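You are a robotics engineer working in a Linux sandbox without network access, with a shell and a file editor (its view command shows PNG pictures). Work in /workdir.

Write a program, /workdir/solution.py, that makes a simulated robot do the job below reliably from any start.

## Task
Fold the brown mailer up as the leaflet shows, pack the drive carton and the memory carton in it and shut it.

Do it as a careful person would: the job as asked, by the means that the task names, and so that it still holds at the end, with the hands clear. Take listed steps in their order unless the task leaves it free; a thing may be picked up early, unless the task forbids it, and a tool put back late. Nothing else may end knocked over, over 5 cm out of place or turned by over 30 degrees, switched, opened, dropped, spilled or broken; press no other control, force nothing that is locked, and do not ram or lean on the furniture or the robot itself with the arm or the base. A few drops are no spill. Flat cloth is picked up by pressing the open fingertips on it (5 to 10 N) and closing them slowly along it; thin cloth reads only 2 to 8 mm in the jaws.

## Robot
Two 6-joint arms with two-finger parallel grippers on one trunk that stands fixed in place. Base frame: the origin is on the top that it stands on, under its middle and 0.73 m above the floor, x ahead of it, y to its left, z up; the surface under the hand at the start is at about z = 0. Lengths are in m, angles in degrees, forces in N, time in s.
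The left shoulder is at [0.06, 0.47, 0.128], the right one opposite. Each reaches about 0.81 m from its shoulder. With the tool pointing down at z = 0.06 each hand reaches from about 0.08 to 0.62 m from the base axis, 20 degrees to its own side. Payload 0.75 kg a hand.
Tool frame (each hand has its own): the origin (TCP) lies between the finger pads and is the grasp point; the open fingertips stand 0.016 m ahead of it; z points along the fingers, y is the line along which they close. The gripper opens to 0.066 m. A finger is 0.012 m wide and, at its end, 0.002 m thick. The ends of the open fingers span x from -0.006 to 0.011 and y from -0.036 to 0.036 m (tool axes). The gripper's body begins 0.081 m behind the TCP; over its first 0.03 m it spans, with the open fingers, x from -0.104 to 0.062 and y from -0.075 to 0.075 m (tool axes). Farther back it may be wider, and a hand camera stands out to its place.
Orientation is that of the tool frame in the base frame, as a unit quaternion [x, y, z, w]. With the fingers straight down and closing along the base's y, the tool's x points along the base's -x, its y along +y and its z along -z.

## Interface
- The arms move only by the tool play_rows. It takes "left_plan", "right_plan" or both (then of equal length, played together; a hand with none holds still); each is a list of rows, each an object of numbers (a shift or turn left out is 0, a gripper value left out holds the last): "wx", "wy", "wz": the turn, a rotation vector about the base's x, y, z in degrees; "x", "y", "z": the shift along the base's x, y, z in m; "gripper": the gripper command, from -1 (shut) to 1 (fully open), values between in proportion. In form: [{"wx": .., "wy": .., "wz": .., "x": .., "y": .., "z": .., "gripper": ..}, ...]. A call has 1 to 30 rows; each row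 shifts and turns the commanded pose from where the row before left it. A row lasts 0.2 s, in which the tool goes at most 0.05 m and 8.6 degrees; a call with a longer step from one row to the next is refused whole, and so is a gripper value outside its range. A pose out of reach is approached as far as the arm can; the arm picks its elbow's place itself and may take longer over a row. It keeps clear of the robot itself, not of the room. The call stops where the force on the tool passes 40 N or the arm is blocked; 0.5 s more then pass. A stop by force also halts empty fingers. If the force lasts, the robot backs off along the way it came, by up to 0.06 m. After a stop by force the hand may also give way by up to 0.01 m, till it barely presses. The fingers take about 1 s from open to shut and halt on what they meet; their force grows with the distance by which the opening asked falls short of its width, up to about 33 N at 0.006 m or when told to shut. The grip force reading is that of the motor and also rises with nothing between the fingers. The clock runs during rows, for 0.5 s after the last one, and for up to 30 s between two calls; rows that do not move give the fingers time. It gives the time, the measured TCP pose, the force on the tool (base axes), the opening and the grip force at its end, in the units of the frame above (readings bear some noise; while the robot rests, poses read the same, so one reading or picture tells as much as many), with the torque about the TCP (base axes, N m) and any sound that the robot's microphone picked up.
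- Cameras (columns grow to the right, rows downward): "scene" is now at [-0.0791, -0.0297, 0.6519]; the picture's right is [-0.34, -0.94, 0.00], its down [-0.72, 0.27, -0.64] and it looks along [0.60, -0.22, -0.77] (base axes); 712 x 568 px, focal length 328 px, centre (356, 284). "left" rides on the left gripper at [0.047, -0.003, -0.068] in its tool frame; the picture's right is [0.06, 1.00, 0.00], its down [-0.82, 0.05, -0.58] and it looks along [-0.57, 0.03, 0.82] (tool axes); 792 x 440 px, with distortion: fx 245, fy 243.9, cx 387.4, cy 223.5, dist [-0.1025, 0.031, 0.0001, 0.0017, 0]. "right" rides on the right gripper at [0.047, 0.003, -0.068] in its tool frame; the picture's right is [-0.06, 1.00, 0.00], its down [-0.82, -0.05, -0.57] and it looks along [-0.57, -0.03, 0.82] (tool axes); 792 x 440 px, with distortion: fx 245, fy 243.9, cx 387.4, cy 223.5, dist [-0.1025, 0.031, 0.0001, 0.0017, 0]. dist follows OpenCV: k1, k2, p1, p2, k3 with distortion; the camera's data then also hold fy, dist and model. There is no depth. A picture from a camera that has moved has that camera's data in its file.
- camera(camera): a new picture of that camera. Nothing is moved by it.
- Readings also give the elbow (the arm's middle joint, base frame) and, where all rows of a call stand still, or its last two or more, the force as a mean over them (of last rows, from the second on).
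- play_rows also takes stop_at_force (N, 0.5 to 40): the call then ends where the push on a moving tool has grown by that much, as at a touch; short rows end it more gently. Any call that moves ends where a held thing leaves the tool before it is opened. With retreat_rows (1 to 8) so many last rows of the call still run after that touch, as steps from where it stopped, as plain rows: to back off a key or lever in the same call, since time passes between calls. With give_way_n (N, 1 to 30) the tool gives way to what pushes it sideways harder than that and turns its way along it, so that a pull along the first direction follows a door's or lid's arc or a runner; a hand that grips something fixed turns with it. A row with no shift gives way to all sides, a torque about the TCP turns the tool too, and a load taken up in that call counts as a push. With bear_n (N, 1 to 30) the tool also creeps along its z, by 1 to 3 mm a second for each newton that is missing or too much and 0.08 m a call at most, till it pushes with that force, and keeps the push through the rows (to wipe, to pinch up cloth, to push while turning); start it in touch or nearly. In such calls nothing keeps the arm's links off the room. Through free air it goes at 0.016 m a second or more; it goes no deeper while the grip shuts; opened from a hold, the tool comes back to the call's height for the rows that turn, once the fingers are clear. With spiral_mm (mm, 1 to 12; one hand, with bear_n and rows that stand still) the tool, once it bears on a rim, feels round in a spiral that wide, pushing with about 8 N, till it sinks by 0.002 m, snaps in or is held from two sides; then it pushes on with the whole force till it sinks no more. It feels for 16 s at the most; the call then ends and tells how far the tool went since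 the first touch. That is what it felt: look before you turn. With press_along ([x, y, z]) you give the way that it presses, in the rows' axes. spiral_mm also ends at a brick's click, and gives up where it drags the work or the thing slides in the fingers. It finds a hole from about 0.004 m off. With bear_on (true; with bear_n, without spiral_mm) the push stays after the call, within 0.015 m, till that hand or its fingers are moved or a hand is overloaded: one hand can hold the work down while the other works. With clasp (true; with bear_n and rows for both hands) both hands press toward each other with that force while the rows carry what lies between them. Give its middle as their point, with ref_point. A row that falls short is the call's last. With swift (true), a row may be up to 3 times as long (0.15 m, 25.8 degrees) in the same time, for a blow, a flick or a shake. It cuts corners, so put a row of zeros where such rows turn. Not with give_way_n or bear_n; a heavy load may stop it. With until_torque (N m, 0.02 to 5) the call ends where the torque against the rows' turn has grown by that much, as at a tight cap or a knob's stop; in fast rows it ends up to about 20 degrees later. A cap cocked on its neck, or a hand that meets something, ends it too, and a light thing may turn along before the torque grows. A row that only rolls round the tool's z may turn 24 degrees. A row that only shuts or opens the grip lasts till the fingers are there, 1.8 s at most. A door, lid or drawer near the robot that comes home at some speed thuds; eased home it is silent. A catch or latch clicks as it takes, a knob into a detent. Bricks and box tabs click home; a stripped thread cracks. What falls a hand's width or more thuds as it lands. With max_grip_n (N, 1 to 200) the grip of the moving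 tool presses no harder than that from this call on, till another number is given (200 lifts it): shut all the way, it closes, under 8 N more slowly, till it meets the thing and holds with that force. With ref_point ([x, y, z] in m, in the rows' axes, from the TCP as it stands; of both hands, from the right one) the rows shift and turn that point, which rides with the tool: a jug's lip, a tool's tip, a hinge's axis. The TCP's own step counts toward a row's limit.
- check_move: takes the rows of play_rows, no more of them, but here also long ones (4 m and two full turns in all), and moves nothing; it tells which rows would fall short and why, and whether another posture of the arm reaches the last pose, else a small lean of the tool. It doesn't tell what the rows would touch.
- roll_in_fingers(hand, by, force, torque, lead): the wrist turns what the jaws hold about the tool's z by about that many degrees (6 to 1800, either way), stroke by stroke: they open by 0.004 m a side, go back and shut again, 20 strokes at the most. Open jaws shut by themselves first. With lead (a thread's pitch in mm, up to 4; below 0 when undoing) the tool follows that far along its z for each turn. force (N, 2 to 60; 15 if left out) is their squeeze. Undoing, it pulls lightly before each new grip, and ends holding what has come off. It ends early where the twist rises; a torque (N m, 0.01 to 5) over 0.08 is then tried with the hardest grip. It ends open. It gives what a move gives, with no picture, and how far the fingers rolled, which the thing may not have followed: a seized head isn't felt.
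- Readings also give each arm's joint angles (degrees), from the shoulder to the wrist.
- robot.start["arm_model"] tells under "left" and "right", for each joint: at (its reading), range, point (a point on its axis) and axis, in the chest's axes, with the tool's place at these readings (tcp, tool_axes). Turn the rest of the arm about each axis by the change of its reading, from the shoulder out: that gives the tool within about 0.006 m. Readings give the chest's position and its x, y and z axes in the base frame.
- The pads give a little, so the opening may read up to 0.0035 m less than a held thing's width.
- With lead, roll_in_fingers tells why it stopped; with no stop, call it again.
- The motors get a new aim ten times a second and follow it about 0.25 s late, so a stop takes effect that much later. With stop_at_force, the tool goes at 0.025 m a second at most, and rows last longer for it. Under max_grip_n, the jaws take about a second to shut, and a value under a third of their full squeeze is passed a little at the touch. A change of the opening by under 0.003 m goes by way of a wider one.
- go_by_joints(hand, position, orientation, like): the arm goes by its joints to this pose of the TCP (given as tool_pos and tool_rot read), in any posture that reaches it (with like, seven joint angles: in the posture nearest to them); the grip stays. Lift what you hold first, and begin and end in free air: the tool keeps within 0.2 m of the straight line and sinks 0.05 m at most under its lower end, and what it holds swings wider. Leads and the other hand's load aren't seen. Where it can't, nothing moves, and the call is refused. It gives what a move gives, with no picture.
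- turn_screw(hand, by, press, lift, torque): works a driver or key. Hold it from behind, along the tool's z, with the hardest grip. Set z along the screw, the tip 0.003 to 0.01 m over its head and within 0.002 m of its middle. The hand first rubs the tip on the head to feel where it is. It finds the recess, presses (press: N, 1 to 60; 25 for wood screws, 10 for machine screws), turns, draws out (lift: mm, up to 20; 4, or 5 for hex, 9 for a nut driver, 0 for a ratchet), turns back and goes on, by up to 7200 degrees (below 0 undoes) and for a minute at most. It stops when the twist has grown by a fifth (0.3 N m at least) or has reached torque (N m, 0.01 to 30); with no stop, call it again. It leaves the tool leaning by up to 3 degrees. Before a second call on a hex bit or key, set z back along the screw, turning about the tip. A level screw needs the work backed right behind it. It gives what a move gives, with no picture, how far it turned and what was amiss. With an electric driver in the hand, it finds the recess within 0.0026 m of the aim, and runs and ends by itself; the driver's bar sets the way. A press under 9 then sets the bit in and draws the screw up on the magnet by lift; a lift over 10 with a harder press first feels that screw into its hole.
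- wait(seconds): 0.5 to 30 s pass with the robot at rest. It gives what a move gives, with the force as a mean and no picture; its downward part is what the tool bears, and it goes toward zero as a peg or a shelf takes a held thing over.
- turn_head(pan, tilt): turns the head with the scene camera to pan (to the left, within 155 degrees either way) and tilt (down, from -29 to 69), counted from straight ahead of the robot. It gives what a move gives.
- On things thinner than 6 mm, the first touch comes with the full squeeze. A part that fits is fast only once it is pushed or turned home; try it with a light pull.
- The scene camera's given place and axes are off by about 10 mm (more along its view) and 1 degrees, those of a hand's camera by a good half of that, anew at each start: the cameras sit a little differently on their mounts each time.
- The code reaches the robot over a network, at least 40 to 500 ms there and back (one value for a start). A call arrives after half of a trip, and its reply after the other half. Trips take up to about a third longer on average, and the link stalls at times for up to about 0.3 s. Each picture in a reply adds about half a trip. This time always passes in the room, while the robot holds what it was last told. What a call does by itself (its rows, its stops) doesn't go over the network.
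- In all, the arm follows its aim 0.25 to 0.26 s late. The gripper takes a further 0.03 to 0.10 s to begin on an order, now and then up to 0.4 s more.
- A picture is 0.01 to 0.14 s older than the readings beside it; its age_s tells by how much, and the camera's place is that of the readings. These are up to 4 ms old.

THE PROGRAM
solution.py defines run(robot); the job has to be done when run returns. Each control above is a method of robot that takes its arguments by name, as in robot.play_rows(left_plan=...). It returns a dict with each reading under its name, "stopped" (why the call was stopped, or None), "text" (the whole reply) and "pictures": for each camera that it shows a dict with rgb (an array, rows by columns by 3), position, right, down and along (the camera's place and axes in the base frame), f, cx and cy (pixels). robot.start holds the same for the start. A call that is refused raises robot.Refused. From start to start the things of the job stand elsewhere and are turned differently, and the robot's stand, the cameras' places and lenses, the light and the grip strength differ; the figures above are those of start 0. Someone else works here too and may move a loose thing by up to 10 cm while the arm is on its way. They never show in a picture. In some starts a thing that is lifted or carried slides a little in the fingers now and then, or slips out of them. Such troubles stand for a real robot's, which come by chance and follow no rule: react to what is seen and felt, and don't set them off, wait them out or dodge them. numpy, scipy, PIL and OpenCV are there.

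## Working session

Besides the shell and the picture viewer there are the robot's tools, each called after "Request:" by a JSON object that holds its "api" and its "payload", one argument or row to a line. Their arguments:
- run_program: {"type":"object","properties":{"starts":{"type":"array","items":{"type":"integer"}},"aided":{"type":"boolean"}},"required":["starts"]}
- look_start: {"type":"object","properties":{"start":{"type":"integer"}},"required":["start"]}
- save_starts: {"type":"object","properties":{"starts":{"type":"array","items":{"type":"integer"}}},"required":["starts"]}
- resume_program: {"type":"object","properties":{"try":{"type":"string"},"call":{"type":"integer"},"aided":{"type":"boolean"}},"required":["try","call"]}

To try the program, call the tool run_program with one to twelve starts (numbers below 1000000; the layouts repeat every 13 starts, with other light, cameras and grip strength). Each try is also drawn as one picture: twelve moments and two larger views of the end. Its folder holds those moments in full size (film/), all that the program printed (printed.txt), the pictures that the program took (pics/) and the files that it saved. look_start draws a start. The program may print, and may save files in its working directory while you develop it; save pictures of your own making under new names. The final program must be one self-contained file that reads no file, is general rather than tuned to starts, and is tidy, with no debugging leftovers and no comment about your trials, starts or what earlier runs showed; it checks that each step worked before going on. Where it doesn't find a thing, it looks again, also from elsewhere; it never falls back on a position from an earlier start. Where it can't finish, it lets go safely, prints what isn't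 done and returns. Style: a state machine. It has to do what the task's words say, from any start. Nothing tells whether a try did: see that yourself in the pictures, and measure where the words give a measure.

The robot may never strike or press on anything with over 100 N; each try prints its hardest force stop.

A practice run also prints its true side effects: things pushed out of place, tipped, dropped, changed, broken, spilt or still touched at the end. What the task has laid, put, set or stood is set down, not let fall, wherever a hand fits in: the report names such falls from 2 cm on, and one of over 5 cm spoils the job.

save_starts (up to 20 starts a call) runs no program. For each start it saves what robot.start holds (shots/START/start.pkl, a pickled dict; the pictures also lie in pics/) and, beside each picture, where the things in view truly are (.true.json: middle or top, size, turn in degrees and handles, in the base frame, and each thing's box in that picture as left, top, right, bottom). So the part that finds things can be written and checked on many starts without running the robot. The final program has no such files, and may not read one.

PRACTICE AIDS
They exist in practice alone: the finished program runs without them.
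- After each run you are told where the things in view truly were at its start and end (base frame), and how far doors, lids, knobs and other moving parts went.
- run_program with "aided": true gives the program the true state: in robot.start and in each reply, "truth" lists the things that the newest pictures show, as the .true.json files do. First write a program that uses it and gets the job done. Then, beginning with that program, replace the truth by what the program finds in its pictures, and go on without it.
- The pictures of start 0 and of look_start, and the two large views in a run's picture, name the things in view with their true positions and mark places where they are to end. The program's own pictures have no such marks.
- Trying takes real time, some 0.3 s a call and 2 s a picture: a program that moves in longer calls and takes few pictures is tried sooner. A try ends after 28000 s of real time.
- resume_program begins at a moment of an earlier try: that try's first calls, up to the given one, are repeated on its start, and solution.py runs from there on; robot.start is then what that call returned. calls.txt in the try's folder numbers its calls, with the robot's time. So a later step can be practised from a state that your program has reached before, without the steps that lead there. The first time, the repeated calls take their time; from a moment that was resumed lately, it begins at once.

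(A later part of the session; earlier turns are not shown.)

```bash
cd /workdir && cat runs/085_start12/log.txt | sed -E 's/  */ /g; s/\[ /[/g' | cut -c1-300 | tail -n +151; ls runs/085_start12
```

```text
173 == set_down clock 413
174 mv set_down+2 L[17 100 89] e[2 2 -1] F[-7 -14 -3] o24.4
175 mv set_down+3 L[64 227 58] e[4 -3 -2] F[-7 7 11] o24.4
176 look set_down+4 fit 1.27 (400 3 y-0.7 t88 l-0 r0) err [-2 1 -1] [0 1 1] l.top=76/80
177 mv set_down+5 R[-51 -101 100] e[6 6 2] r[-1 0 0] F[0 -13 11] o8.2/33
178 mv set_down+6 R[-13 -96 12] e[-2 6 6] r[0 0 -1] F[-3 -3 3] o24.3
179 mv set_down+7 R[26 -103 73] e[-1 0 -3] r[0 0 0] F[-4 -4 -7] o24.3
180 mv set_down+8 R[60 -200 152] e[0 0 2] r[0 1 0] F[10 11 3] o24.3
181 look set_down+10 fit 1.31 (253 -1 y-0.3 t0 l0 r0) err [0 -1 0] [0 0 0] l.in=103/100
181 == press_tabs clock 432
185 mv press_tabs+7 L[30 95 73] e[0 2 -3] F[-1 2 -8] o0.2
186 look press_tabs+7 fit 1.27 (253 -1 y-0.2 t0 l0 r0) err [0 -1 0] [0 0 0] B=83/83
187 mv press_tabs+9 L[31 89 68] e[1 -4 18] F[4 -3 23] o0.2
188 mv press_tabs+10 L[61 198 155] e[1 -2 5] F[12 -11 2] o0.2
190 mv press_tabs+7 L[15 92 76] e[0 -1 0] F[-10 14 -3] o0.2
191 look press_tabs+7 fit 1.29 (255 -5 y-0.3 t0 l0 r0) err [1 -1 0] [0 0 0]
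192 mv press_tabs+7 L[16 93 76] e[1 0 0] F[-11 14 -2] o0.2
193 !! press_tabs+9 ['heard: click, click']
193 mv press_tabs+9 L[17 90 68] e[2 -3 18] F[2 -2 32] o0.2
194 mv press_tabs+10 L[61 200 145] e[1 0 -5] F[12 -12 2] o0.2
197 mv press_tabs+7 R[31 -93 75] e[1 0 -1] F[-1 0 -8] o0.0
198 look press_tabs+7 fit 1.30 (256 -6 y-0.2 t0 l0 r0) err [1 -1 0] [0 0 0]
199 !! press_tabs+9 ['heard: click, click']
199 mv press_tabs+9 R[30 -90 67] e[0 3 17] F[0 1 28] o0.0
200 mv press_tabs+10 R[60 -198 150] e[0 2 0] F[10 11 0] o0.0
200 == pack clock 466
201 mv pack+3 L[30 288 194] e[2 -2 4] F[12 -8 4] o0.2 R[31 -280 193] e[1 -1 3] F[9 9 3] o0.0
202 look pack+4 fit 1.28 (256 -4 y-0.3 t0 l0 r0) err [0 -1 0] [0 0 0] r.top=79/80 r.in=100/100
205 mv pack+7 R[-2 -301 134] e[-1 0 0] F[9 7 4] o66.0
208 mv pack+7 R[1 -299 63] e[0 -1 -1] F[0 1 6] o66.0
213 mv pack+11 R[2 -295 35] e[1 1 1] F[-1 0 -8] o66.0
214 mv pack+12 R[-1 -299 9] e[-2 -3 -1] F[0 3 7] o66.0
215 mv pack+13 R[-2 -299 9] e[-2 -3 -1] F[0 0 6] o51.9
216 mv pack+17 R[44 -144 124] e[4 6 -1] F[-8 -11 -6] o51.9
220 mv pack+18 R[16 28 78] e[1 -2 -4] F[12 27 2] o51.9
221 look pack+18 fit 1.25 (256 -4 y-0.3 t0 l0 r0) err [0 -1 0] [0 0 0]
222 mv pack+20 R[14 30 48] e[-1 0 8] F[1 3 6] o51.9
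226 mv pack+21 R[14 29 8] e[1 -1 -4] F[4 11 -2] o51.9
227 mv pack+22 R[16 29 9] e[3 -1 -3] F[0 -1 -6] o60.0
228 mv pack+23 R[29 33 117] e[-1 3 7] F[-13 -26 -7] o60.0
229 look pack+24 fit 1.28 (256 -4 y-0.2 t0 l0 r0) err [0 0 0] [0 0 0]
230 mv pack+25 R[39 -173 149] e[-1 -3 -1] F[8 13 2] o60.0
230 == pack clock 508
231 mv pack+3 L[29 286 189] e[1 -3 -1] F[-10 7 -9] o0.2 R[29 -280 193] e[-1 0 3] F[7 7 3] o60.0
232 look pack+4 fit 1.29 (256 -4 y-0.3 t0 l0 r0) err [0 0 0] [0 0 0]
236 mv pack+7 R[-102 -305 134] e[0 0 0] F[1 2 -4] o66.1
239 mv pack+7 R[-99 -304 63] e[0 -1 -1] F[-2 0 7] o66.1
241 mv pack+11 R[-99 -304 35] e[0 0 1] F[2 -1 8] o66.1
242 mv pack+12 R[-101 -304 11] e[-2 -1 1] F[1 1 7] o66.1
243 mv pack+13 R[-101 -304 10] e[-2 0 0] F[0 -3 6] o43.9
244 mv pack+17 R[43 -145 118] e[3 5 -7] F[-8 -12 -5] o43.9
248 mv pack+18 R[15 -37 81] e[0 -2 -1] F[10 18 -2] o43.9
249 look pack+18 fit 1.27 (256 -4 y-0.2 t0 l0 r0) err [0 0 0] [0 0 0]
250 mv pack+20 R[14 -34 46] e[-1 1 6] F[2 3 6] o43.9
251 mv pack+21 R[13 -36 12] e[0 -1 0] F[0 0 5] o43.9
252 mv pack+22 R[12 -36 10] e[-1 -1 -2] F[-2 -4 3] o51.9
253 mv pack+23 R[32 -32 108] e[2 3 -2] F[0 1 -8] o51.9
254 look pack+24 fit 1.28 (256 -4 y-0.2 t0 l0 r0) err [0 0 0] [0 0 0]
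255 mv pack+25 R[37 -173 152] e[-3 -3 2] F[8 12 3] o51.9
255 == fold_wings clock 543
256 mv fold_wings+2 L[27 292 190] e[-1 3 0] F[10 -8 6] o0.2 R[27 -278 194] e[-2 3 4] F[8 9 4] o51.9
257 look fold_wings+3 fit 1.30 (256 -4 y-0.3 t0 l0 r0) err [0 -1 0] [0 0 0]
259 mv fold_wings+5 L[-80 125 181] e[-1 0 -2] F[1 -2 6] o40.0 R[-78 -125 181] e[0 1 -1] F[5 13 2] o39.8
260 look fold_wings+5 fit 1.25 (256 -4 y-0.3 t0 l0 r0) err [0 -1 0] [0 0 0]
261 mv fold_wings+7 L[-74 119 140] e[0 1 1] F[0 -2 8] o40.0 R[-76 -119 140] e[-2 -1 1] F[1 1 6] o39.8
262 mv fold_wings+8 L[-73 119 138] e[1 1 -1] F[0 3 3] o1.6/33 R[-75 -118 139] e[-1 -1 1] F[-1 1 7] o1.6/33
263 mv fold_wings+13 L[-40 85 144] e[3 1 2] F[-3 11 -2] o1.7/33 R[-43 -86 145] e[0 -1 3] F[-4 -17 -5] o1.7/33
264 mv fold_wings+13 L[16 88 84] e[-1 1 -1] F[-19 22 1] o1.7/33 R[15 -88 85] e[-2 -1 0] F[-15 -19 0] o2.0/34
265 look fold_wings+14 fit 1.24 (231 0 y-0.0 t0 l0 r0) err [-4 0 0] [0 0 1] Lid=59/55 l.w=89/88 r.w=90/88
265 == fold_flap clock 564
266 mv leave_wing+2 L[18 86 84] e[-1 0 -1] F[-17 17 2] o36.2
267 true (237 2 y1.7 t1 l-1 r0) r.w=88
268 mv leave_wing+4 L[50 83 100] e[-2 -3 -3] F[-22 20 0] o36.2
269 true (237 2 y1.7 t1 l-1 r0)
270 mv leave_wing+5 L[51 158 97] e[-2 2 -5] F[20 -15 -3] o36.2
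271 true (237 2 y1.7 t1 l-1 r0)
272 mv fold_flap+4 R[-18 -85 84] e[-7 -3 -1] r[-3 0 1] F[12 10 -2] o1.8/33
273 true (233 4 y-18.1 t0 l0 r0)
274 mv fold_flap+6 L[43 191 169] e[3 1 -1] F[20 -1 1] o50.0
275 true (233 4 y-18.1 t0 l0 r0)
276 look fold_flap+7 fit 1.26 (226 6 y-18.6 t0 l0 r0) err [-3 0 0] [0 0 0]
278 mv fold_flap+9 L[62 103 154] e[0 1 0] F[-11 3 9] o50.0
279 true (234 3 y-18.6 t0 l0 r0)
283 mv fold_flap+10 L[63 73 153] e[1 1 -1] F[10 -5 -14] o50.0
284 true (234 3 y-18.6 t0 l0 r0)
285 mv fold_flap+11 L[62 74 156] e[1 2 2] F[5 -3 -1] o1.8/33
286 true (235 3 y-19.2 t0 l0 r0) Flap=2
287 mv leave_wing+2 R[17 -90 84] e[-6 -5 -1] F[3 8 -2] o35.8
288 true (235 3 y-19.2 t0 l0 r0)
289 mv leave_wing+4 R[52 -89 101] e[-4 -2 -1] F[-10 -13 1] o35.8
290 true (235 3 y-19.2 t0 l0 r0)
291 mv leave_wing+5 R[53 -159 100] e[-3 -2 -2] F[9 13 -5] o35.8
292 true (235 3 y-19.2 t0 l0 r0)
296 mv fold_flap+14 R[-41 3 98] e[-1 3 2] F[5 -14 -2] o0.2
297 true (235 4 y-18.6 t0 l0 r0)
298 mv fold_flap+15 R[-38 1 87] e[-7 1 4] F[-7 7 14] o0.2
299 true (235 4 y-18.6 t0 l0 r0)
300 mv fold_flap+16 L[57 75 104] e[-1 3 -5] F[-12 4 -3] o2.0/33
301 true (237 3 y-18.6 t0 l0 r0) Flap=88
302 mv fold_flap+18 L[46 79 95] e[1 7 -5] F[-13 7 -6] o4.4/33 R[-36 0 86] e[-5 0 3] F[-4 2 10] o0.2
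303 true (236 7 y-15.2 t1 l0 r1) Lid=63 Flap=99
304 look fold_flap+19 fit 1.20 (227 7 y-17.0 t0 l0 r0) err [-4 -1 -1] [-1 1 -1] Lid=63/56
PRINT flap 100.62940091095652
304 == shut_lid clock 611
305 mv shut_lid+3 L[51 78 70] e[0 6 -1] F[-15 9 1] o5.0/33 R[-31 0 81] e[-4 0 6] F[-3 2 12] o0.2
306 true (238 7 y-13.9 t1 l0 r1) Lid=75
307 mv shut_lid+5 L[57 78 71] e[0 6 -1] F[16 -2 -6] o9.0/0 R[-31 -1 79] e[-5 -1 6] F[-4 2 17] o0.2
308 true (237 6 y-12.7 t0 l0 r0) Lid=77 Flap=89
309 mv shut_lid+6 L[47 111 95] e[-2 2 -2] F[13 -8 -6] o9.2/0
310 true (238 8 y-11.0 t0 l0 r0)
311 mv shut_lid+7 R[-29 1 72] e[-5 1 7] F[-3 0 13] o0.2
312 true (238 8 y-11.0 t0 l0 r0) Lid=90 Flap=86
313 look shut_lid+8 fit 1.03 (219 6 y-15.7 t0 l0 r0) err [-14 -5 0] [0 0 -4] Lid=90/69 Flap=86/66
314 mv shut_lid+9 L[39 58 117] e[-1 -2 2] F[-13 7 1] o0.2
315 true (238 8 y-11.0 t0 l0 r0) Lid=92
316 mv shut_lid+10 L[43 58 67] e[1 -2 11] F[6 -2 14] o0.2
317 true (238 8 y-11.0 t0 l0 r0) Lid=99 Flap=80
318 mv shut_lid+11 L[42 61 97] e[0 1 -3] F[-3 0 -10] o0.2 R[-26 0 106] e[-1 0 -4] F[1 0 -9] o0.2
319 true (238 8 y-11.0 t0 l0 r0)
320 mv shut_lid+12 L[-13 282 195] e[-1 -4 5] F[1 -2 -11] o0.2 R[143 -263 195] e[0 0 5] F[0 2 -8] o0.2
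321 true (238 8 y-11.0 t0 l0 r0)
322 look shut_lid+13 fit 1.31 (229 7 y-12.7 t0 l0 r0) err [-3 -3 0] [0 0 -1]
322 == end clock 638
calls.txt
ck_0.pkl
ck_101.pkl
ck_124.pkl
ck_135.pkl
ck_146.pkl
ck_148.pkl
ck_152.pkl
ck_173.pkl
ck_181.pkl
ck_200.pkl
ck_22.pkl
ck_230.pkl
ck_255.pkl
ck_265.pkl
ck_304.pkl
ck_31.pkl
ck_41.pkl
ck_53.pkl
ck_61.pkl
ck_74.pkl
ck_89.pkl
ck_97.pkl
film
film.png
log.txt
look_023.pkl
look_026.pkl
look_031.pkl
look_035.pkl
look_041.pkl
look_053.pkl
look_058.pkl
look_061.pkl
look_063.pkl
look_074.pkl
look_088.pkl
look_093.pkl
look_097.pkl
look_101.pkl
look_106.pkl
look_108.pkl
look_112.pkl
look_119.pkl
look_133.pkl
look_135.pkl
look_145.pkl
look_148.pkl
look_152.pkl
look_158.pkl
look_160.pkl
look_162.pkl
look_169.pkl
look_176.pkl
look_181.pkl
look_186.pkl
look_191.pkl
look_198.pkl
look_202.pkl
look_221.pkl
look_229.pkl
look_232.pkl
look_249.pkl
look_254.pkl
look_257.pkl
look_260.pkl
look_265.pkl
look_276.pkl
look_304.pkl
look_313.pkl
look_322.pkl
pics
printed.txt
solution.py
```

```bash
cd /workdir && for s in 5 9; do echo "### $s"; sed -E 's/  */ /g; s/\[ /[/g' runs/085_start$s/log.txt | cut -c1-330 | tail -16; done
```

```text
### 5
168 mv roll_inner+14 L[-11 80 25] e[1 -1 -5] F[7 18 10] o35.9
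169 look roll_inner+15 fit 1.11 (414 -9 y-8.1 t89 l-0 r1) err [1 1 2] [1 1 -1] l.top=89/82 l.in=34/42
173 mv roll_inner+16 L[-19 87 12] e[-1 -1 0] F[-1 -11 1] o23.8
174 mv roll_inner+17 L[-21 99 29] e[-3 4 -3] F[-9 -20 -7] o11.8/4
175 look roll_inner+18 fit 1.11 (408 -3 y-5.6 t90 l-0 r0) err [-1 -2 0] [0 0 0] l.top=74/78 l.in=106/100
176 mv seat_tabs+3 L[-19 98 18] e[-3 4 -2] F[-1 -18 -4] o8.4/24
177 mv seat_tabs+4 L[-20 98 19] e[-3 4 -1] F[-2 -14 -2] o8.6/10
178 !! seat_tabs+6 ['heard: click, click']
178 mv seat_tabs+6 L[-18 102 20] e[1 -4 -1] F[4 4 6] o17.2
179 mv seat_tabs+8 L[-21 105 14] e[-2 7 -5] F[-6 -17 -3] o21.0
179 == set_down clock 430
180 mv set_down+2 L[12 101 86] e[-3 3 -4] F[-9 -19 -7] o25.2
181 !! set_down+3 stopped in row 5 (left hand): the force on the tool passed its limit at 40 N [] [-0.4 11.7 3. ] [-0.5 3.6 1.3]
182 !! set_down+3 stopped in row 4 (left hand): the force on the tool passed its limit at 40 N [] [-0.5 12. 1.2] [0.8 5.3 0. ]
PRINT set_down: a hand does not get where it should: stopped in row 4 (left hand): the force on the tool passed its limit at 40 N
182 == end clock 435
### 9
176 look roll_inner+15 fit 1.21 (419 -9 y-5.7 t89 l-1 r1) err [1 3 1] [1 1 -1] l.top=88/81 l.in=33/40
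177 !! roll_inner+16 stopped in row 5 (left hand): the held thing left the tool [] [2.5 -9.5 -2.1] [1.3 1. -0.8]
181 mv roll_inner+16 L[-17 85 14] e[2 -3 2] F[6 -16 6] o23.9
182 !! roll_inner+17 stopped in row 8 (left hand): the held thing left the tool [] [-2.7 5.7 0.4] [-0.4 0.3 -1.6]
183 mv roll_inner+17 L[-16 100 23] e[2 6 -9] F[-3 -1 2] o11.9/3
184 look roll_inner+18 fit 1.27 (410 -1 y-3.1 t89 l-1 r1) err [-3 0 -3] [-1 1 1] l.top=71/78 l.in=109/100
185 mv seat_tabs+3 L[-13 95 9] e[4 4 -9] F[-1 0 1] o8.6/33
186 mv seat_tabs+4 L[-13 95 9] e[4 4 -9] F[0 -6 3] o9.0/12
187 mv seat_tabs+6 L[-14 101 9] e[-1 -6 -2] F[2 1 9] o19.7
188 mv seat_tabs+8 L[-18 101 1] e[-5 6 -8] F[-6 -18 1] o20.8
188 == set_down clock 520
189 mv set_down+2 L[9 101 81] e[-6 3 -9] F[-16 -31 -13] o26.1
190 !! set_down+3 stopped in row 2 (left hand): the force on the tool passed its limit at 40 N [] [0. 11.3 2.4] [1.5 2. -0.4]
191 !! set_down+3 stopped in row 5 (left hand): the force on the tool passed its limit at 40 N [] [0.1 10.9 1.9] [1.3 2.5 1.6]
PRINT set_down: a hand does not get where it should: stopped in row 5 (left hand): the force on the tool passed its limit at 40 N
191 == end clock 525
```

View /workdir/runs/085_start12/film.png

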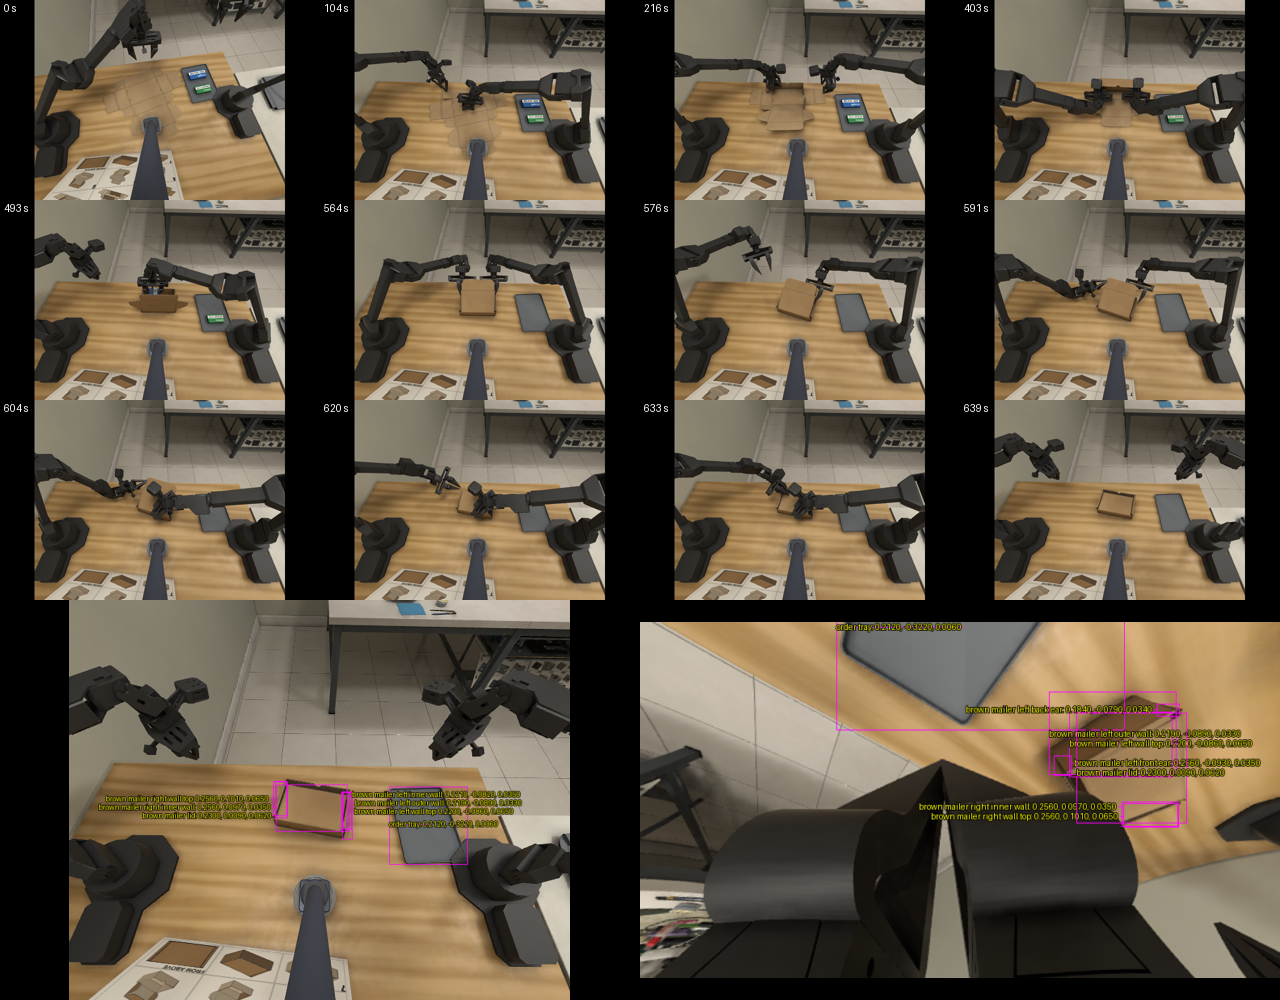

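View /workdir/runs/085_start5/film.png

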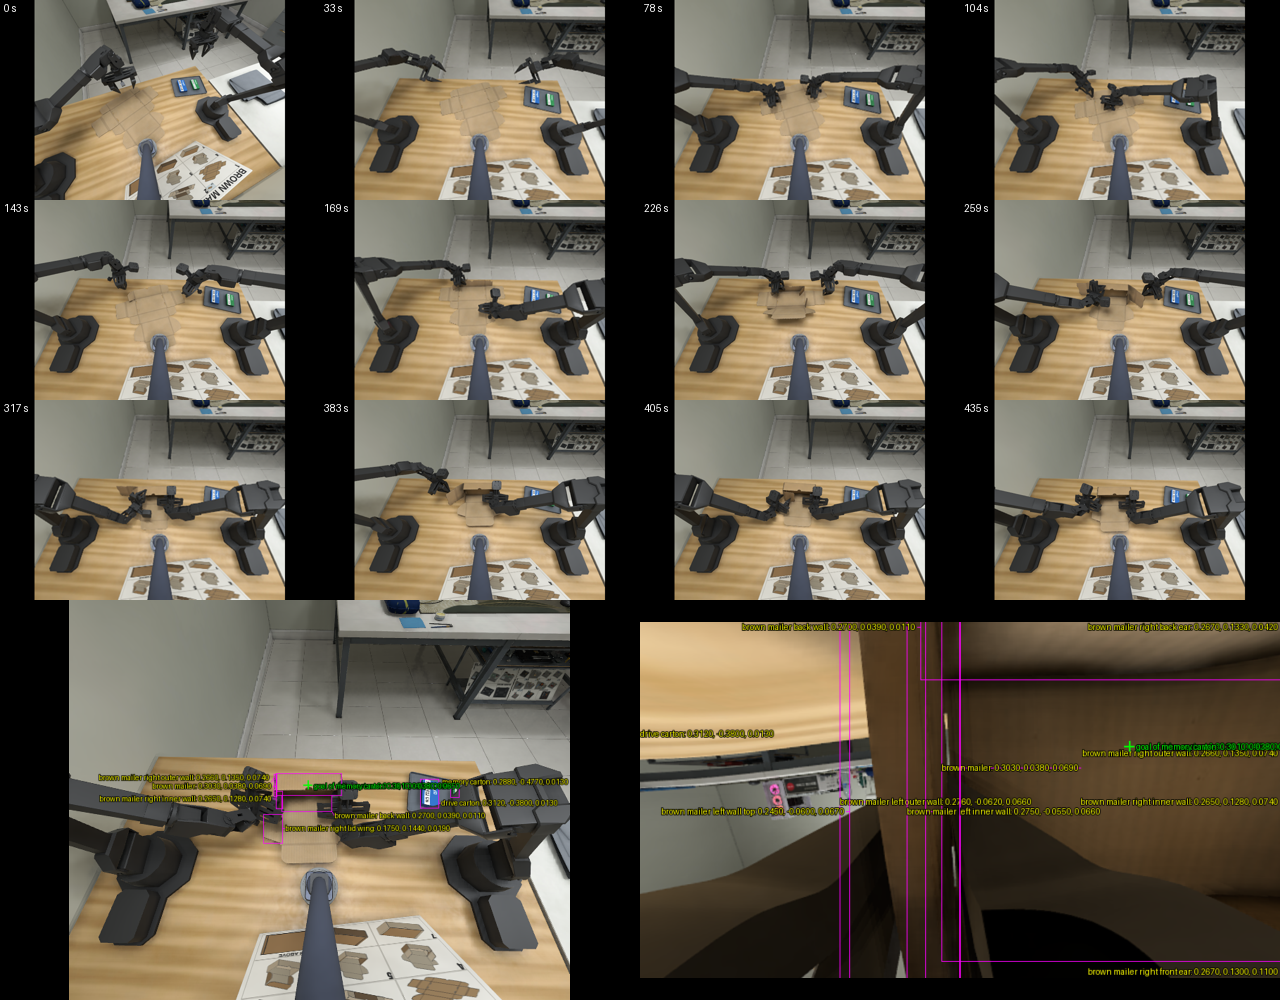

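```bash
cd /workdir; for s in 2 11; do echo "### $s"; sed -E 's/  */ /g; s/\[ /[/g' runs/085_start$s/log.txt | cut -c1-300 | tail -n +10 | tail -22; done
```

```text
### 2
57 mv lift_ear+17 L[102 132 48] e[0 1 -1] F[-11 9 0] o65.9 R[-33 43 20] e[0 -2 0] F[-1 0 -9] o0.0
59 look lift_ear+19 fit 1.09 (247 54 y9.0 t0 l0 r0) err [-1 -1 0] [0 0 0] l.fe=0/-1
61 mv lift_ear+9 L[94 123 26] e[0 -3 0] F[-11 9 0] o65.9 R[-35 49 19] e[-2 -1 -1] F[10 15 -5] o0.0
62 look lift_ear+9 fit 1.16 (248 54 y8.9 t0 l0 r0) err [0 -1 0] [0 0 0]
63 mv lift_ear+13 L[94 125 18] e[0 -1 12] F[1 1 29] o63.9 R[-31 51 5] e[2 6 20] F[0 0 13] o0.0
64 mv lift_ear+14 L[88 119 18] e[23 12 9] F[21 7 14] o66.3
65 mv lift_ear+15 L[63 97 48] e[3 0 -4] F[1 1 -9] o66.3
66 mv lift_ear+17 L[106 131 50] e[3 -1 1] F[-12 10 0] o66.3 R[-32 47 21] e[1 2 1] F[-1 0 -9] o0.0
68 look lift_ear+19 fit 1.06 (242 52 y7.4 t0 l0 r0) err [-1 -1 0] [0 0 0] l.fe=6/4
70 mv lift_ear+9 L[95 124 26] e[1 -2 0] F[-11 10 1] o66.3 R[-32 49 20] e[1 -1 0] F[9 17 -4] o0.0
71 look lift_ear+9 fit 1.15 (243 52 y7.5 t0 l0 r0) err [0 -1 0] [0 0 0]
72 mv lift_ear+13 L[94 125 18] e[0 -1 13] F[3 2 32] o63.7 R[-32 52 5] e[1 7 20] F[0 1 15] o0.0
73 mv lift_ear+14 L[88 119 18] e[22 12 9] F[23 8 12] o66.0
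74 mv lift_ear+15 L[70 100 50] e[10 2 -1] F[6 2 -8] o66.0
75 mv lift_ear+17 L[103 130 48] e[0 -2 -1] F[-12 10 -1] o66.0 R[-33 46 21] e[0 1 1] F[-2 0 -10] o0.0
77 look lift_ear+19 fit 1.05 (237 46 y4.4 t0 l0 r0) err [0 -1 0] [0 0 0] l.fe=35/32
77 == raise_front clock 172
80 !! raise_front+9 stopped in row 1 (left hand): the force on the tool passed its limit at 40 N [] [3.8 -2. 0.8] [-4.7 -8.3 -0.6]
81 !! raise_front+9 stopped in row 1 (left hand): the force on the tool passed its limit at 42 N [] [-3.5 2.2 2.9] [-0.4 -1.3 -1. ]
81 mv raise_front+9 L[104 134 27] e[0 0 0] F[-3 2 3] o65.9 R[2 -10 28] e[0 0 0] F[0 -1 -1] o0.0
PRINT raise_front: a hand does not get where it should: stopped in row 1 (left hand): the force on the tool passed its limit at 42 N
81 == end clock 185
### 11
27 mv align+15 L[-2 85 7] e[-2 1 9] F[-3 4 21] o0.1 R[2 -82 7] e[2 2 9] F[-1 0 18] o0.0
28 mv align+16 L[-60 53 6] e[3 1 8] F[13 -4 -2] o0.1 R[45 -68 7] e[-5 4 9] F[-10 -15 10] o0.0
29 mv align+17 L[-64 50 28] e[-1 -3 3] F[-1 0 -10] o0.1 R[55 -74 14] e[5 -2 -11] F[0 -2 -11] o0.0
30 look align+18 fit 0.95 (271 67 y-10.6 t0 l0 r0) err [0 -1 0] [0 0 0]
32 mv align+13 L[0 84 24] e[0 0 -1] F[-5 4 3] o0.1 R[-2 -86 26] e[-2 -2 1] F[5 14 -6] o0.0
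33 look align+13 fit 0.99 (271 67 y-10.5 t0 l0 r0) err [0 0 0] [0 0 0]
34 mv align+15 L[0 84 7] e[0 0 9] F[-6 5 25] o0.1 R[-1 -82 7] e[-1 2 9] F[-3 -11 12] o0.0
35 mv align+16 L[-59 67 6] e[5 1 8] F[11 -3 4] o0.1 R[22 -73 7] e[-2 5 9] F[-9 -17 5] o0.0
36 mv align+17 L[-65 63 27] e[-2 -2 2] F[0 1 -11] o0.1 R[25 -75 25] e[1 3 0] F[-1 -1 -11] o0.0
37 look align+18 fit 1.09 (250 61 y0.5 t0 l0 r0) err [0 0 0] [0 0 0]
38 mv align+13 L[1 86 24] e[1 2 -1] F[-8 9 1] o0.1 R[-1 -84 26] e[-1 0 1] F[9 16 -4] o0.0
39 look align+13 fit 1.11 (250 62 y0.5 t0 l0 r0) err [0 0 0] [0 0 0]
40 mv align+15 L[1 85 6] e[1 1 8] F[-2 10 28] o0.1 R[-1 -83 7] e[-1 1 9] F[1 1 12] o0.0
41 mv align+16 L[-14 82 6] e[6 -2 8] F[12 -7 4] o0.1 R[32 -75 7] e[-1 0 9] F[-10 -14 3] o0.0
42 mv align+17 L[-22 84 24] e[-1 0 -1] F[0 0 -11] o0.1 R[34 -78 25] e[0 -2 0] F[-1 -1 -11] o0.0
43 look align+18 fit 1.08 (247 56 y5.9 t0 l0 r0) err [0 0 0] [0 0 0]
44 mv align+13 L[1 83 26] e[1 -1 1] F[-7 10 2] o0.1 R[-2 -85 25] e[-2 -1 0] F[11 15 -5] o0.0
45 look align+13 fit 1.10 (247 57 y6.0 t0 l0 r0) err [0 0 0] [0 0 0]
46 !! align+15 stopped in row 4 (left hand): the force on the tool passed its limit at 40 N [] [-3.2 1. 0.9] [-0.9 -1.1 -3.5]
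47 !! align+15 stopped in row 2 (left hand): the force on the tool passed its limit at 40 N [] [3.9 -7. 2.1] [-3.3 -5. 0. ]
PRINT align: a hand does not get where it should: stopped in row 2 (left hand): the force on the tool passed its limit at 40 N
47 == end clock 130
```

```bash
cd /workdir && for s in 10 3; do echo "### $s"; sed -E 's/  */ /g; s/\[ /[/g' runs/085_start$s/log.txt | cut -c1-300 | sed -n '/== lay_back/,$p' | head -52; done; echo "### 7";  sed -E 's/  */ /g; s/\[ /[/g' runs/085_start7/log.txt | cut -c1-300 | tail -24
```

```text
### 10
102 == lay_back clock 239
103 mv lay_back+3 L[93 41 99] e[-4 -3 -4] r[0 1 -1] F[11 -11 1] o1.9/26
104 mv lay_back+4 L[23 38 83] e[-11 -5 5] r[-2 3 -3] F[7 -2 4] o1.9/26
105 mv lay_back+5 L[51 40 22] e[8 -5 9] r[-3 1 0] F[17 0 -1] o1.9/27
106 look lay_back+6 fit 1.25 (383 51 y-0.4 t76 l-0 r-0) err [0 1 1] [0 1 0] B=76/76
107 mv lay_back+9 L[63 41 29] e[7 -8 9] r[-3 2 0] F[0 0 2] o1.9/26
108 mv lay_back+9 L[63 41 21] e[13 -9 9] r[-4 0 0] F[19 -6 -1] o1.9/26
109 look lay_back+9 fit 1.25 (381 47 y-0.9 t78 l-0 r0) err [0 0 1] [0 0 0] F=82/82
109 == raise_side clock 252
110 mv raise_side+9 R[34 -200 -27] e[-1 0 -2] F[6 1 -3] o0.1
111 mv raise_side+11 R[38 -106 85] e[1 1 -2] F[-2 -13 7] o0.1
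112 mv raise_side+13 R[32 -175 72] e[-3 0 2] F[0 11 -10] o0.1
113 look raise_side+14 fit 1.21 (380 47 y-0.7 t78 l0 r1) err [0 0 0] [1 0 -1] r.S=44/45
113 == roll_inner clock 263
116 mv roll_inner+6 R[-3 -193 42] e[-2 -1 0] F[-4 8 -3] o49.5
117 mv roll_inner+9 R[-3 -121 62] e[-1 0 -2] F[7 -12 3] o49.5
118 mv roll_inner+11 L[52 46 48] e[11 -9 11] r[-4 1 -1] F[20 -6 -1] o2.1/26
119 look roll_inner+11 fit 1.22 (380 48 y-0.9 t90 l-1 r0) err [0 0 0] [1 1 0] F=89/82 B=91/89 r.be=90/90 r.S=88/89
120 !! roll_inner+12 stopped in row 8 (right hand): the force on the tool passed its limit at 40 N [] [1.1 1.7 1.9] [-1.3 6.6 -2.4]
121 !! roll_inner+12 stopped in row 4 (right hand): the force on the tool passed its limit at 40 N [] [1.1 -4.9 -3.2] [-1.7 7.1 -4.4]
PRINT roll_inner: a hand does not get where it should: stopped in row 4 (right hand): the force on the tool passed its limit at 40 N
121 == end clock 282
### 3
115 == lay_back clock 274
116 mv lay_back+3 L[94 37 98] e[-1 -2 -5] r[0 0 -1] F[12 -11 0] o2.3/23
117 mv lay_back+4 L[28 32 83] e[-5 -8 5] r[-3 0 -1] F[5 -2 3] o2.3/23
118 mv lay_back+5 L[53 33 20] e[11 -8 5] r[-3 -1 1] F[14 -1 0] o2.3/23
119 look lay_back+6 fit 1.16 (405 48 y0.1 t85 l-0 r0) err [0 0 -1] [1 1 0] F=83/83 B=86/84
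120 mv lay_back+9 L[66 39 12] e[12 -11 3] r[-3 -1 1] F[-2 3 1] o2.3/24
121 mv lay_back+9 L[63 38 21] e[17 -11 4] r[-3 -2 1] F[16 -6 -1] o2.1/23
122 look lay_back+9 fit 1.19 (404 46 y-0.2 t79 l-0 r-0) err [-1 1 0] [0 0 0] B=79/78
122 == raise_side clock 288
123 mv raise_side+9 R[35 -200 -25] e[0 0 0] F[7 2 -3] o0.0
124 mv raise_side+11 R[38 -106 85] e[1 1 -1] F[-3 -13 9] o0.0
125 mv raise_side+13 R[32 -175 71] e[-3 0 1] F[0 11 -11] o0.0
126 look raise_side+14 fit 1.18 (403 46 y-0.1 t79 l-0 r0) err [0 0 -1] [0 1 0] r.S=45/45
126 == roll_inner clock 299
129 mv roll_inner+6 R[-2 -193 41] e[0 -1 -1] F[6 2 0] o49.8
130 mv roll_inner+9 R[-3 -121 62] e[-2 -1 -1] F[5 -13 3] o49.7
131 mv roll_inner+11 L[53 43 45] e[16 -10 6] r[-4 -2 1] F[19 -6 -3] o2.3/22
132 look roll_inner+11 fit 1.19 (405 47 y0.2 t90 l0 r-0) err [0 0 -1] [0 1 0] F=91/83 B=91/88 r.fe=90/90 r.be=90/90 r.S=90/89
133 mv roll_inner+12 R[-10 -77 62] e[-5 0 3] F[5 -16 4] o49.7
134 look roll_inner+13 fit 1.17 (404 51 y-1.4 t89 l0 r0) err [1 0 1] [0 1 0] F=92/86 r.top=65/60 r.in=21/13
135 !! roll_inner+14 stopped in row 7 (right hand): the held thing left the tool [] [1.2 0.4 1.1] [-0.9 6.2 -0.2]
136 mv roll_inner+14 R[-14 -83 28] e[-2 -2 -2] F[-1 -11 4] o37.1
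137 look roll_inner+15 fit 1.16 (410 53 y2.1 t88 l1 r0) err [1 0 0] [0 2 0] F=91/86 r.top=61/80 r.in=73/40
138 !! roll_inner+16 stopped in row 4 (right hand): the held thing left the tool [] [0.3 -0.4 1.9] [1.6 12. -2.1]
139 mv roll_inner+16 R[-17 -87 12] e[1 1 0] F[3 -12 6] o23.9
140 !! roll_inner+17 stopped in row 8 (right hand): the held thing left the tool [] [0.1 0.6 2.4] [-3.4 -5. 0.7]
141 mv roll_inner+17 R[-19 -99 28] e[-1 -4 -4] F[-1 -13 1] o11.3/4
142 look roll_inner+18 fit 1.17 (409 51 y4.5 t90 l1 r-0) err [1 -1 -2] [-1 1 -1] F=91/86 r.top=68/78 r.in=110/100
143 mv seat_tabs+3 R[-18 -94 30] e[0 -5 -4] F[0 -11 2] o9.0/23
144 mv seat_tabs+4 R[-18 -94 30] e[0 -5 -4] F[-1 -5 0] o9.3/10
145 mv seat_tabs+6 R[-18 -98 30] e[0 1 -1] F[4 -25 9] o20.6
146 mv seat_tabs+8 R[-21 -91 29] e[-2 3 0] F[-7 17 -3] o20.6
146 == hand_over clock 348
148 mv hand_over+2 R[-10 -95 14] e[0 -1 0] F[-8 12 -5] o24.2
149 mv hand_over+3 R[-10 -95 15] e[0 0 1] F[-4 13 -3] o8.4/23
150 mv hand_over+5 L[41 45 27] e[-1 -8 6] r[-2 1 2] F[7 -5 -2] o40.0
151 mv hand_over+6 L[45 89 92] e[2 -2 0] r[0 0 0] F[-10 -10 -1] o39.6
152 mv hand_over+7 L[132 241 50] e[3 -1 1] r[1 0 -1] F[-8 6 8] o39.6
153 look hand_over+9 fit 1.17 (411 49 y4.4 t91 l1 r-0) err [-1 0 -2] [0 1 -1] F=83/85 r.top=65/80 r.in=115/100
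154 mv hand_over+11 R[-40 -133 64] e[7 1 -2] r[-1 0 1] F[0 -9 12] o8.4/23
155 look hand_over+12 fit 1.21 (316 3 y-1.3 t1 l2 r-1) err [3 2 -1] [0 1 0]
155 == fold_ears clock 367
157 mv push_ear+12 L[-91 126 41] e[1 -1 0] F[-8 8 4] o0.1
159 mv push_ear+14 L[-39 61 36] e[0 -2 -3] F[0 2 -8] o0.1
160 mv push_ear+15 L[-27 167 51] e[-2 -3 1] F[12 -7 -6] o0.1
161 mv push_ear+12 L[85 130 38] e[2 2 -1] F[-12 6 4] o0.1
162 mv push_ear+14 L[40 63 39] e[-3 0 -2] F[-12 9 2] o0.1
163 mv push_ear+15 L[22 169 49] e[-3 -1 -1] F[11 -7 -7] o0.1
164 mv fold_ears+8 L[-7 204 72] e[-7 -1 -3] F[11 -8 -2] o65.5
166 look fold_ears+9 fit 1.09 (316 4 y-2.1 t0 l5 r-2) err [1 3 1] [0 2 0] l.fe=?/82 l.be=?/24 l.S=1/0
168 mv push_ear+12 L[-97 128 41] e[-3 0 0] F[1 -2 6] o0.0
169 mv push_ear+14 L[-38 65 36] e[1 3 -3] F[8 -3 -3] o0.0
### 7
171 mv push_ear+15 L[21 172 48] e[-4 2 -2] F[9 -7 -6] o0.0
172 mv fold_ears+8 L[-6 203 73] e[-6 -2 -2] F[9 -7 -3] o65.6
174 look fold_ears+9 fit 1.15 (308 -3 y-1.0 t-2 l6 r-1) err [1 1 1] [0 3 0] F=86/86 l.fe=?/79 l.be=78/58 l.S=1/0
176 mv push_ear+12 L[-98 128 39] e[-3 1 -1] F[1 -2 7] o0.0
177 mv push_ear+14 L[-38 62 40] e[2 0 1] F[2 0 1] o0.0
178 mv push_ear+15 L[-24 168 50] e[1 -2 0] F[11 -7 -4] o0.0
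179 mv fold_ears+8 L[-5 205 72] e[-5 0 -3] F[12 -9 -1] o65.9
181 look fold_ears+9 fit 1.14 (306 -2 y-0.4 t-2 l5 r-1) err [1 1 1] [0 3 0] l.fe=59/61 l.be=?/57
183 mv push_ear+12 L[-95 127 41] e[-1 -1 0] F[0 -2 5] o0.0
184 mv push_ear+14 L[-38 62 40] e[1 0 1] F[-5 7 2] o0.0
185 mv push_ear+15 L[-26 170 50] e[-1 0 0] F[11 -6 -5] o0.0
186 mv fold_ears+8 L[-2 202 73] e[-2 -3 -2] F[12 -10 0] o66.0
188 look fold_ears+9 fit 1.17 (305 -2 y-0.1 t-2 l4 r-1) err [1 1 1] [0 3 0] l.fe=59/62 l.be=?/72
189 mv fold_ears+11 L[38 249 120] e[-2 -1 0] F[0 -2 -9] o0.1
189 == lay_back clock 468
190 mv lay_back+11 R[33 -96 55] e[0 2 7] r[0 -1 0] F[2 3 5] o7.9/30
191 look lay_back+12 fit 1.15 (400 -1 y0.8 t86 l-0 r0) err [0 -1 0] [0 1 0]
191 == raise_side clock 472
193 mv raise_side+9 L[36 199 -26] e[1 -1 -1] F[-2 7 13] o0.1
194 mv raise_side+11 L[37 107 83] e[0 0 -4] F[-1 11 9] o0.1
195 mv raise_side+13 L[35 173 74] e[0 -2 4] F[-2 -10 -10] o0.1
196 look raise_side+14 fit 1.20 (402 -3 y0.0 t87 l-1 r-0) err [-1 1 -1] [0 1 0] l.S=1/-1 l.top=63/0
PRINT raise_side: the left side wall does not stay up
196 == end clock 483
```

```bash
cd /workdir && ls runs/085_start10/film runs/085_start10/pics | head -80 | tr '\n' ' '; cat runs/085_start10/printed.txt | tail -30 | cut -c1-600; cat dev/m.py; tail -5 runs/085_start10/calls.txt | cut -c1-600
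```

```text
runs/085_start10/film: 00_0s.png 01_22s.png 02_40s.png 03_85s.png 04_96s.png 05_114s.png 06_134s.png 07_156s.png 08_179s.png 09_226s.png 10_247s.png 11_282s.png  runs/085_start10/pics: 000_left.json 000_left.png 000_right.json 000_right.png 000_scene.json 000_scene.png 004_scene.json 004_scene.png 007_left.json 007_left.png 008_right.json 008_right.png 011_left.json 011_left.png 012_right.json 012_right.png 015_left.json 015_left.png 016_right.json 016_right.png 018_left.json 018_left.png 019_right.json 019_right.png 022_left.json 022_left.png 023_right.json 023_right.png 026_left.json 026_left.png 027_right.json 027_right.png 029_scene.json 029_scene.png 034_scene.json 034_scene.png 039_scene.json 039_scene.png 042_scene.json 042_scene.png 047_scene.json 047_scene.png 055_scene.json 055_scene.png 061_scene.json 061_scene.png 062_left.json 062_left.png 080_scene.json 080_scene.png 083_scene.json 083_scene.png 086_scene.json 086_scene.png 088_scene.json 088_scene.png 102_scene.json 102_scene.png 119_scene.json 119_scene.png 120_right.json 120_right.png 126_scene.json 126_scene.png 129_scene.json roll_inner: a hand does not get where it should: stopped in row 4 (right hand): the force on the tool passed its limit at 40 N
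#!/usr/bin/env python3
"""montage: m.py run cols scale names...  (name may end in :x0,y0,x1,y1)"""
import sys,glob
from PIL import Image,ImageDraw
run=sorted(glob.glob('/workdir/runs/*'))[-1] if sys.argv[1]=='-' else glob.glob('/workdir/runs/%03d_*'%int(sys.argv[1]))[0]
cols=int(sys.argv[2]); sc=float(sys.argv[3]); ims=[]
allf=sorted(glob.glob(run+'/pics/*.png'))
for a in sys.argv[4:]:
    n,_,box=a.partition(':')
    if n[0] in 'slr' :
        cam={'s':'scene','l':'left','r':'right'}[n[0]]; fs=[f for f in allf if f.endswith(cam+'.png') and '/000_' not in f]
        if len(n)>1:
            if '~' in n: i,j=n[1:].split('~'); fs=fs[int(i) if i else None:int(j) if j else None]
            else: fs=[fs[int(n[1:])]]
    else: fs=glob.glob(run+'/pics/%03d_*.png'%int(n))
    for f in fs:
        im=Image.open(f).convert('RGB')
        if box: im=im.crop(tuple(map(int,box.split(','))))
        im=im.resize((int(im.width*sc),int(im.height*sc)),Image.LANCZOS); ImageDraw.Draw(im).text((3,3),f.split('/')[-1][:-4],fill=(255,255,0)); ims.append(im)
w=max(i.width for i in ims); h=max(i.height for i in ims)
W=Image.new('RGB',(w*min(cols,len(ims)),h*((len(ims)+cols-1)//cols)))
for j,im in enumerate(ims): W.paste(im,(w*(j%cols),h*(j//cols)))
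W.save('/workdir/pics/a.png'); print(W.size)
117 273.9 s play_rows
118 276.5 s play_rows
119 276.6 s camera
120 280.7 s play_rows
121 282.1 s play_rows
```

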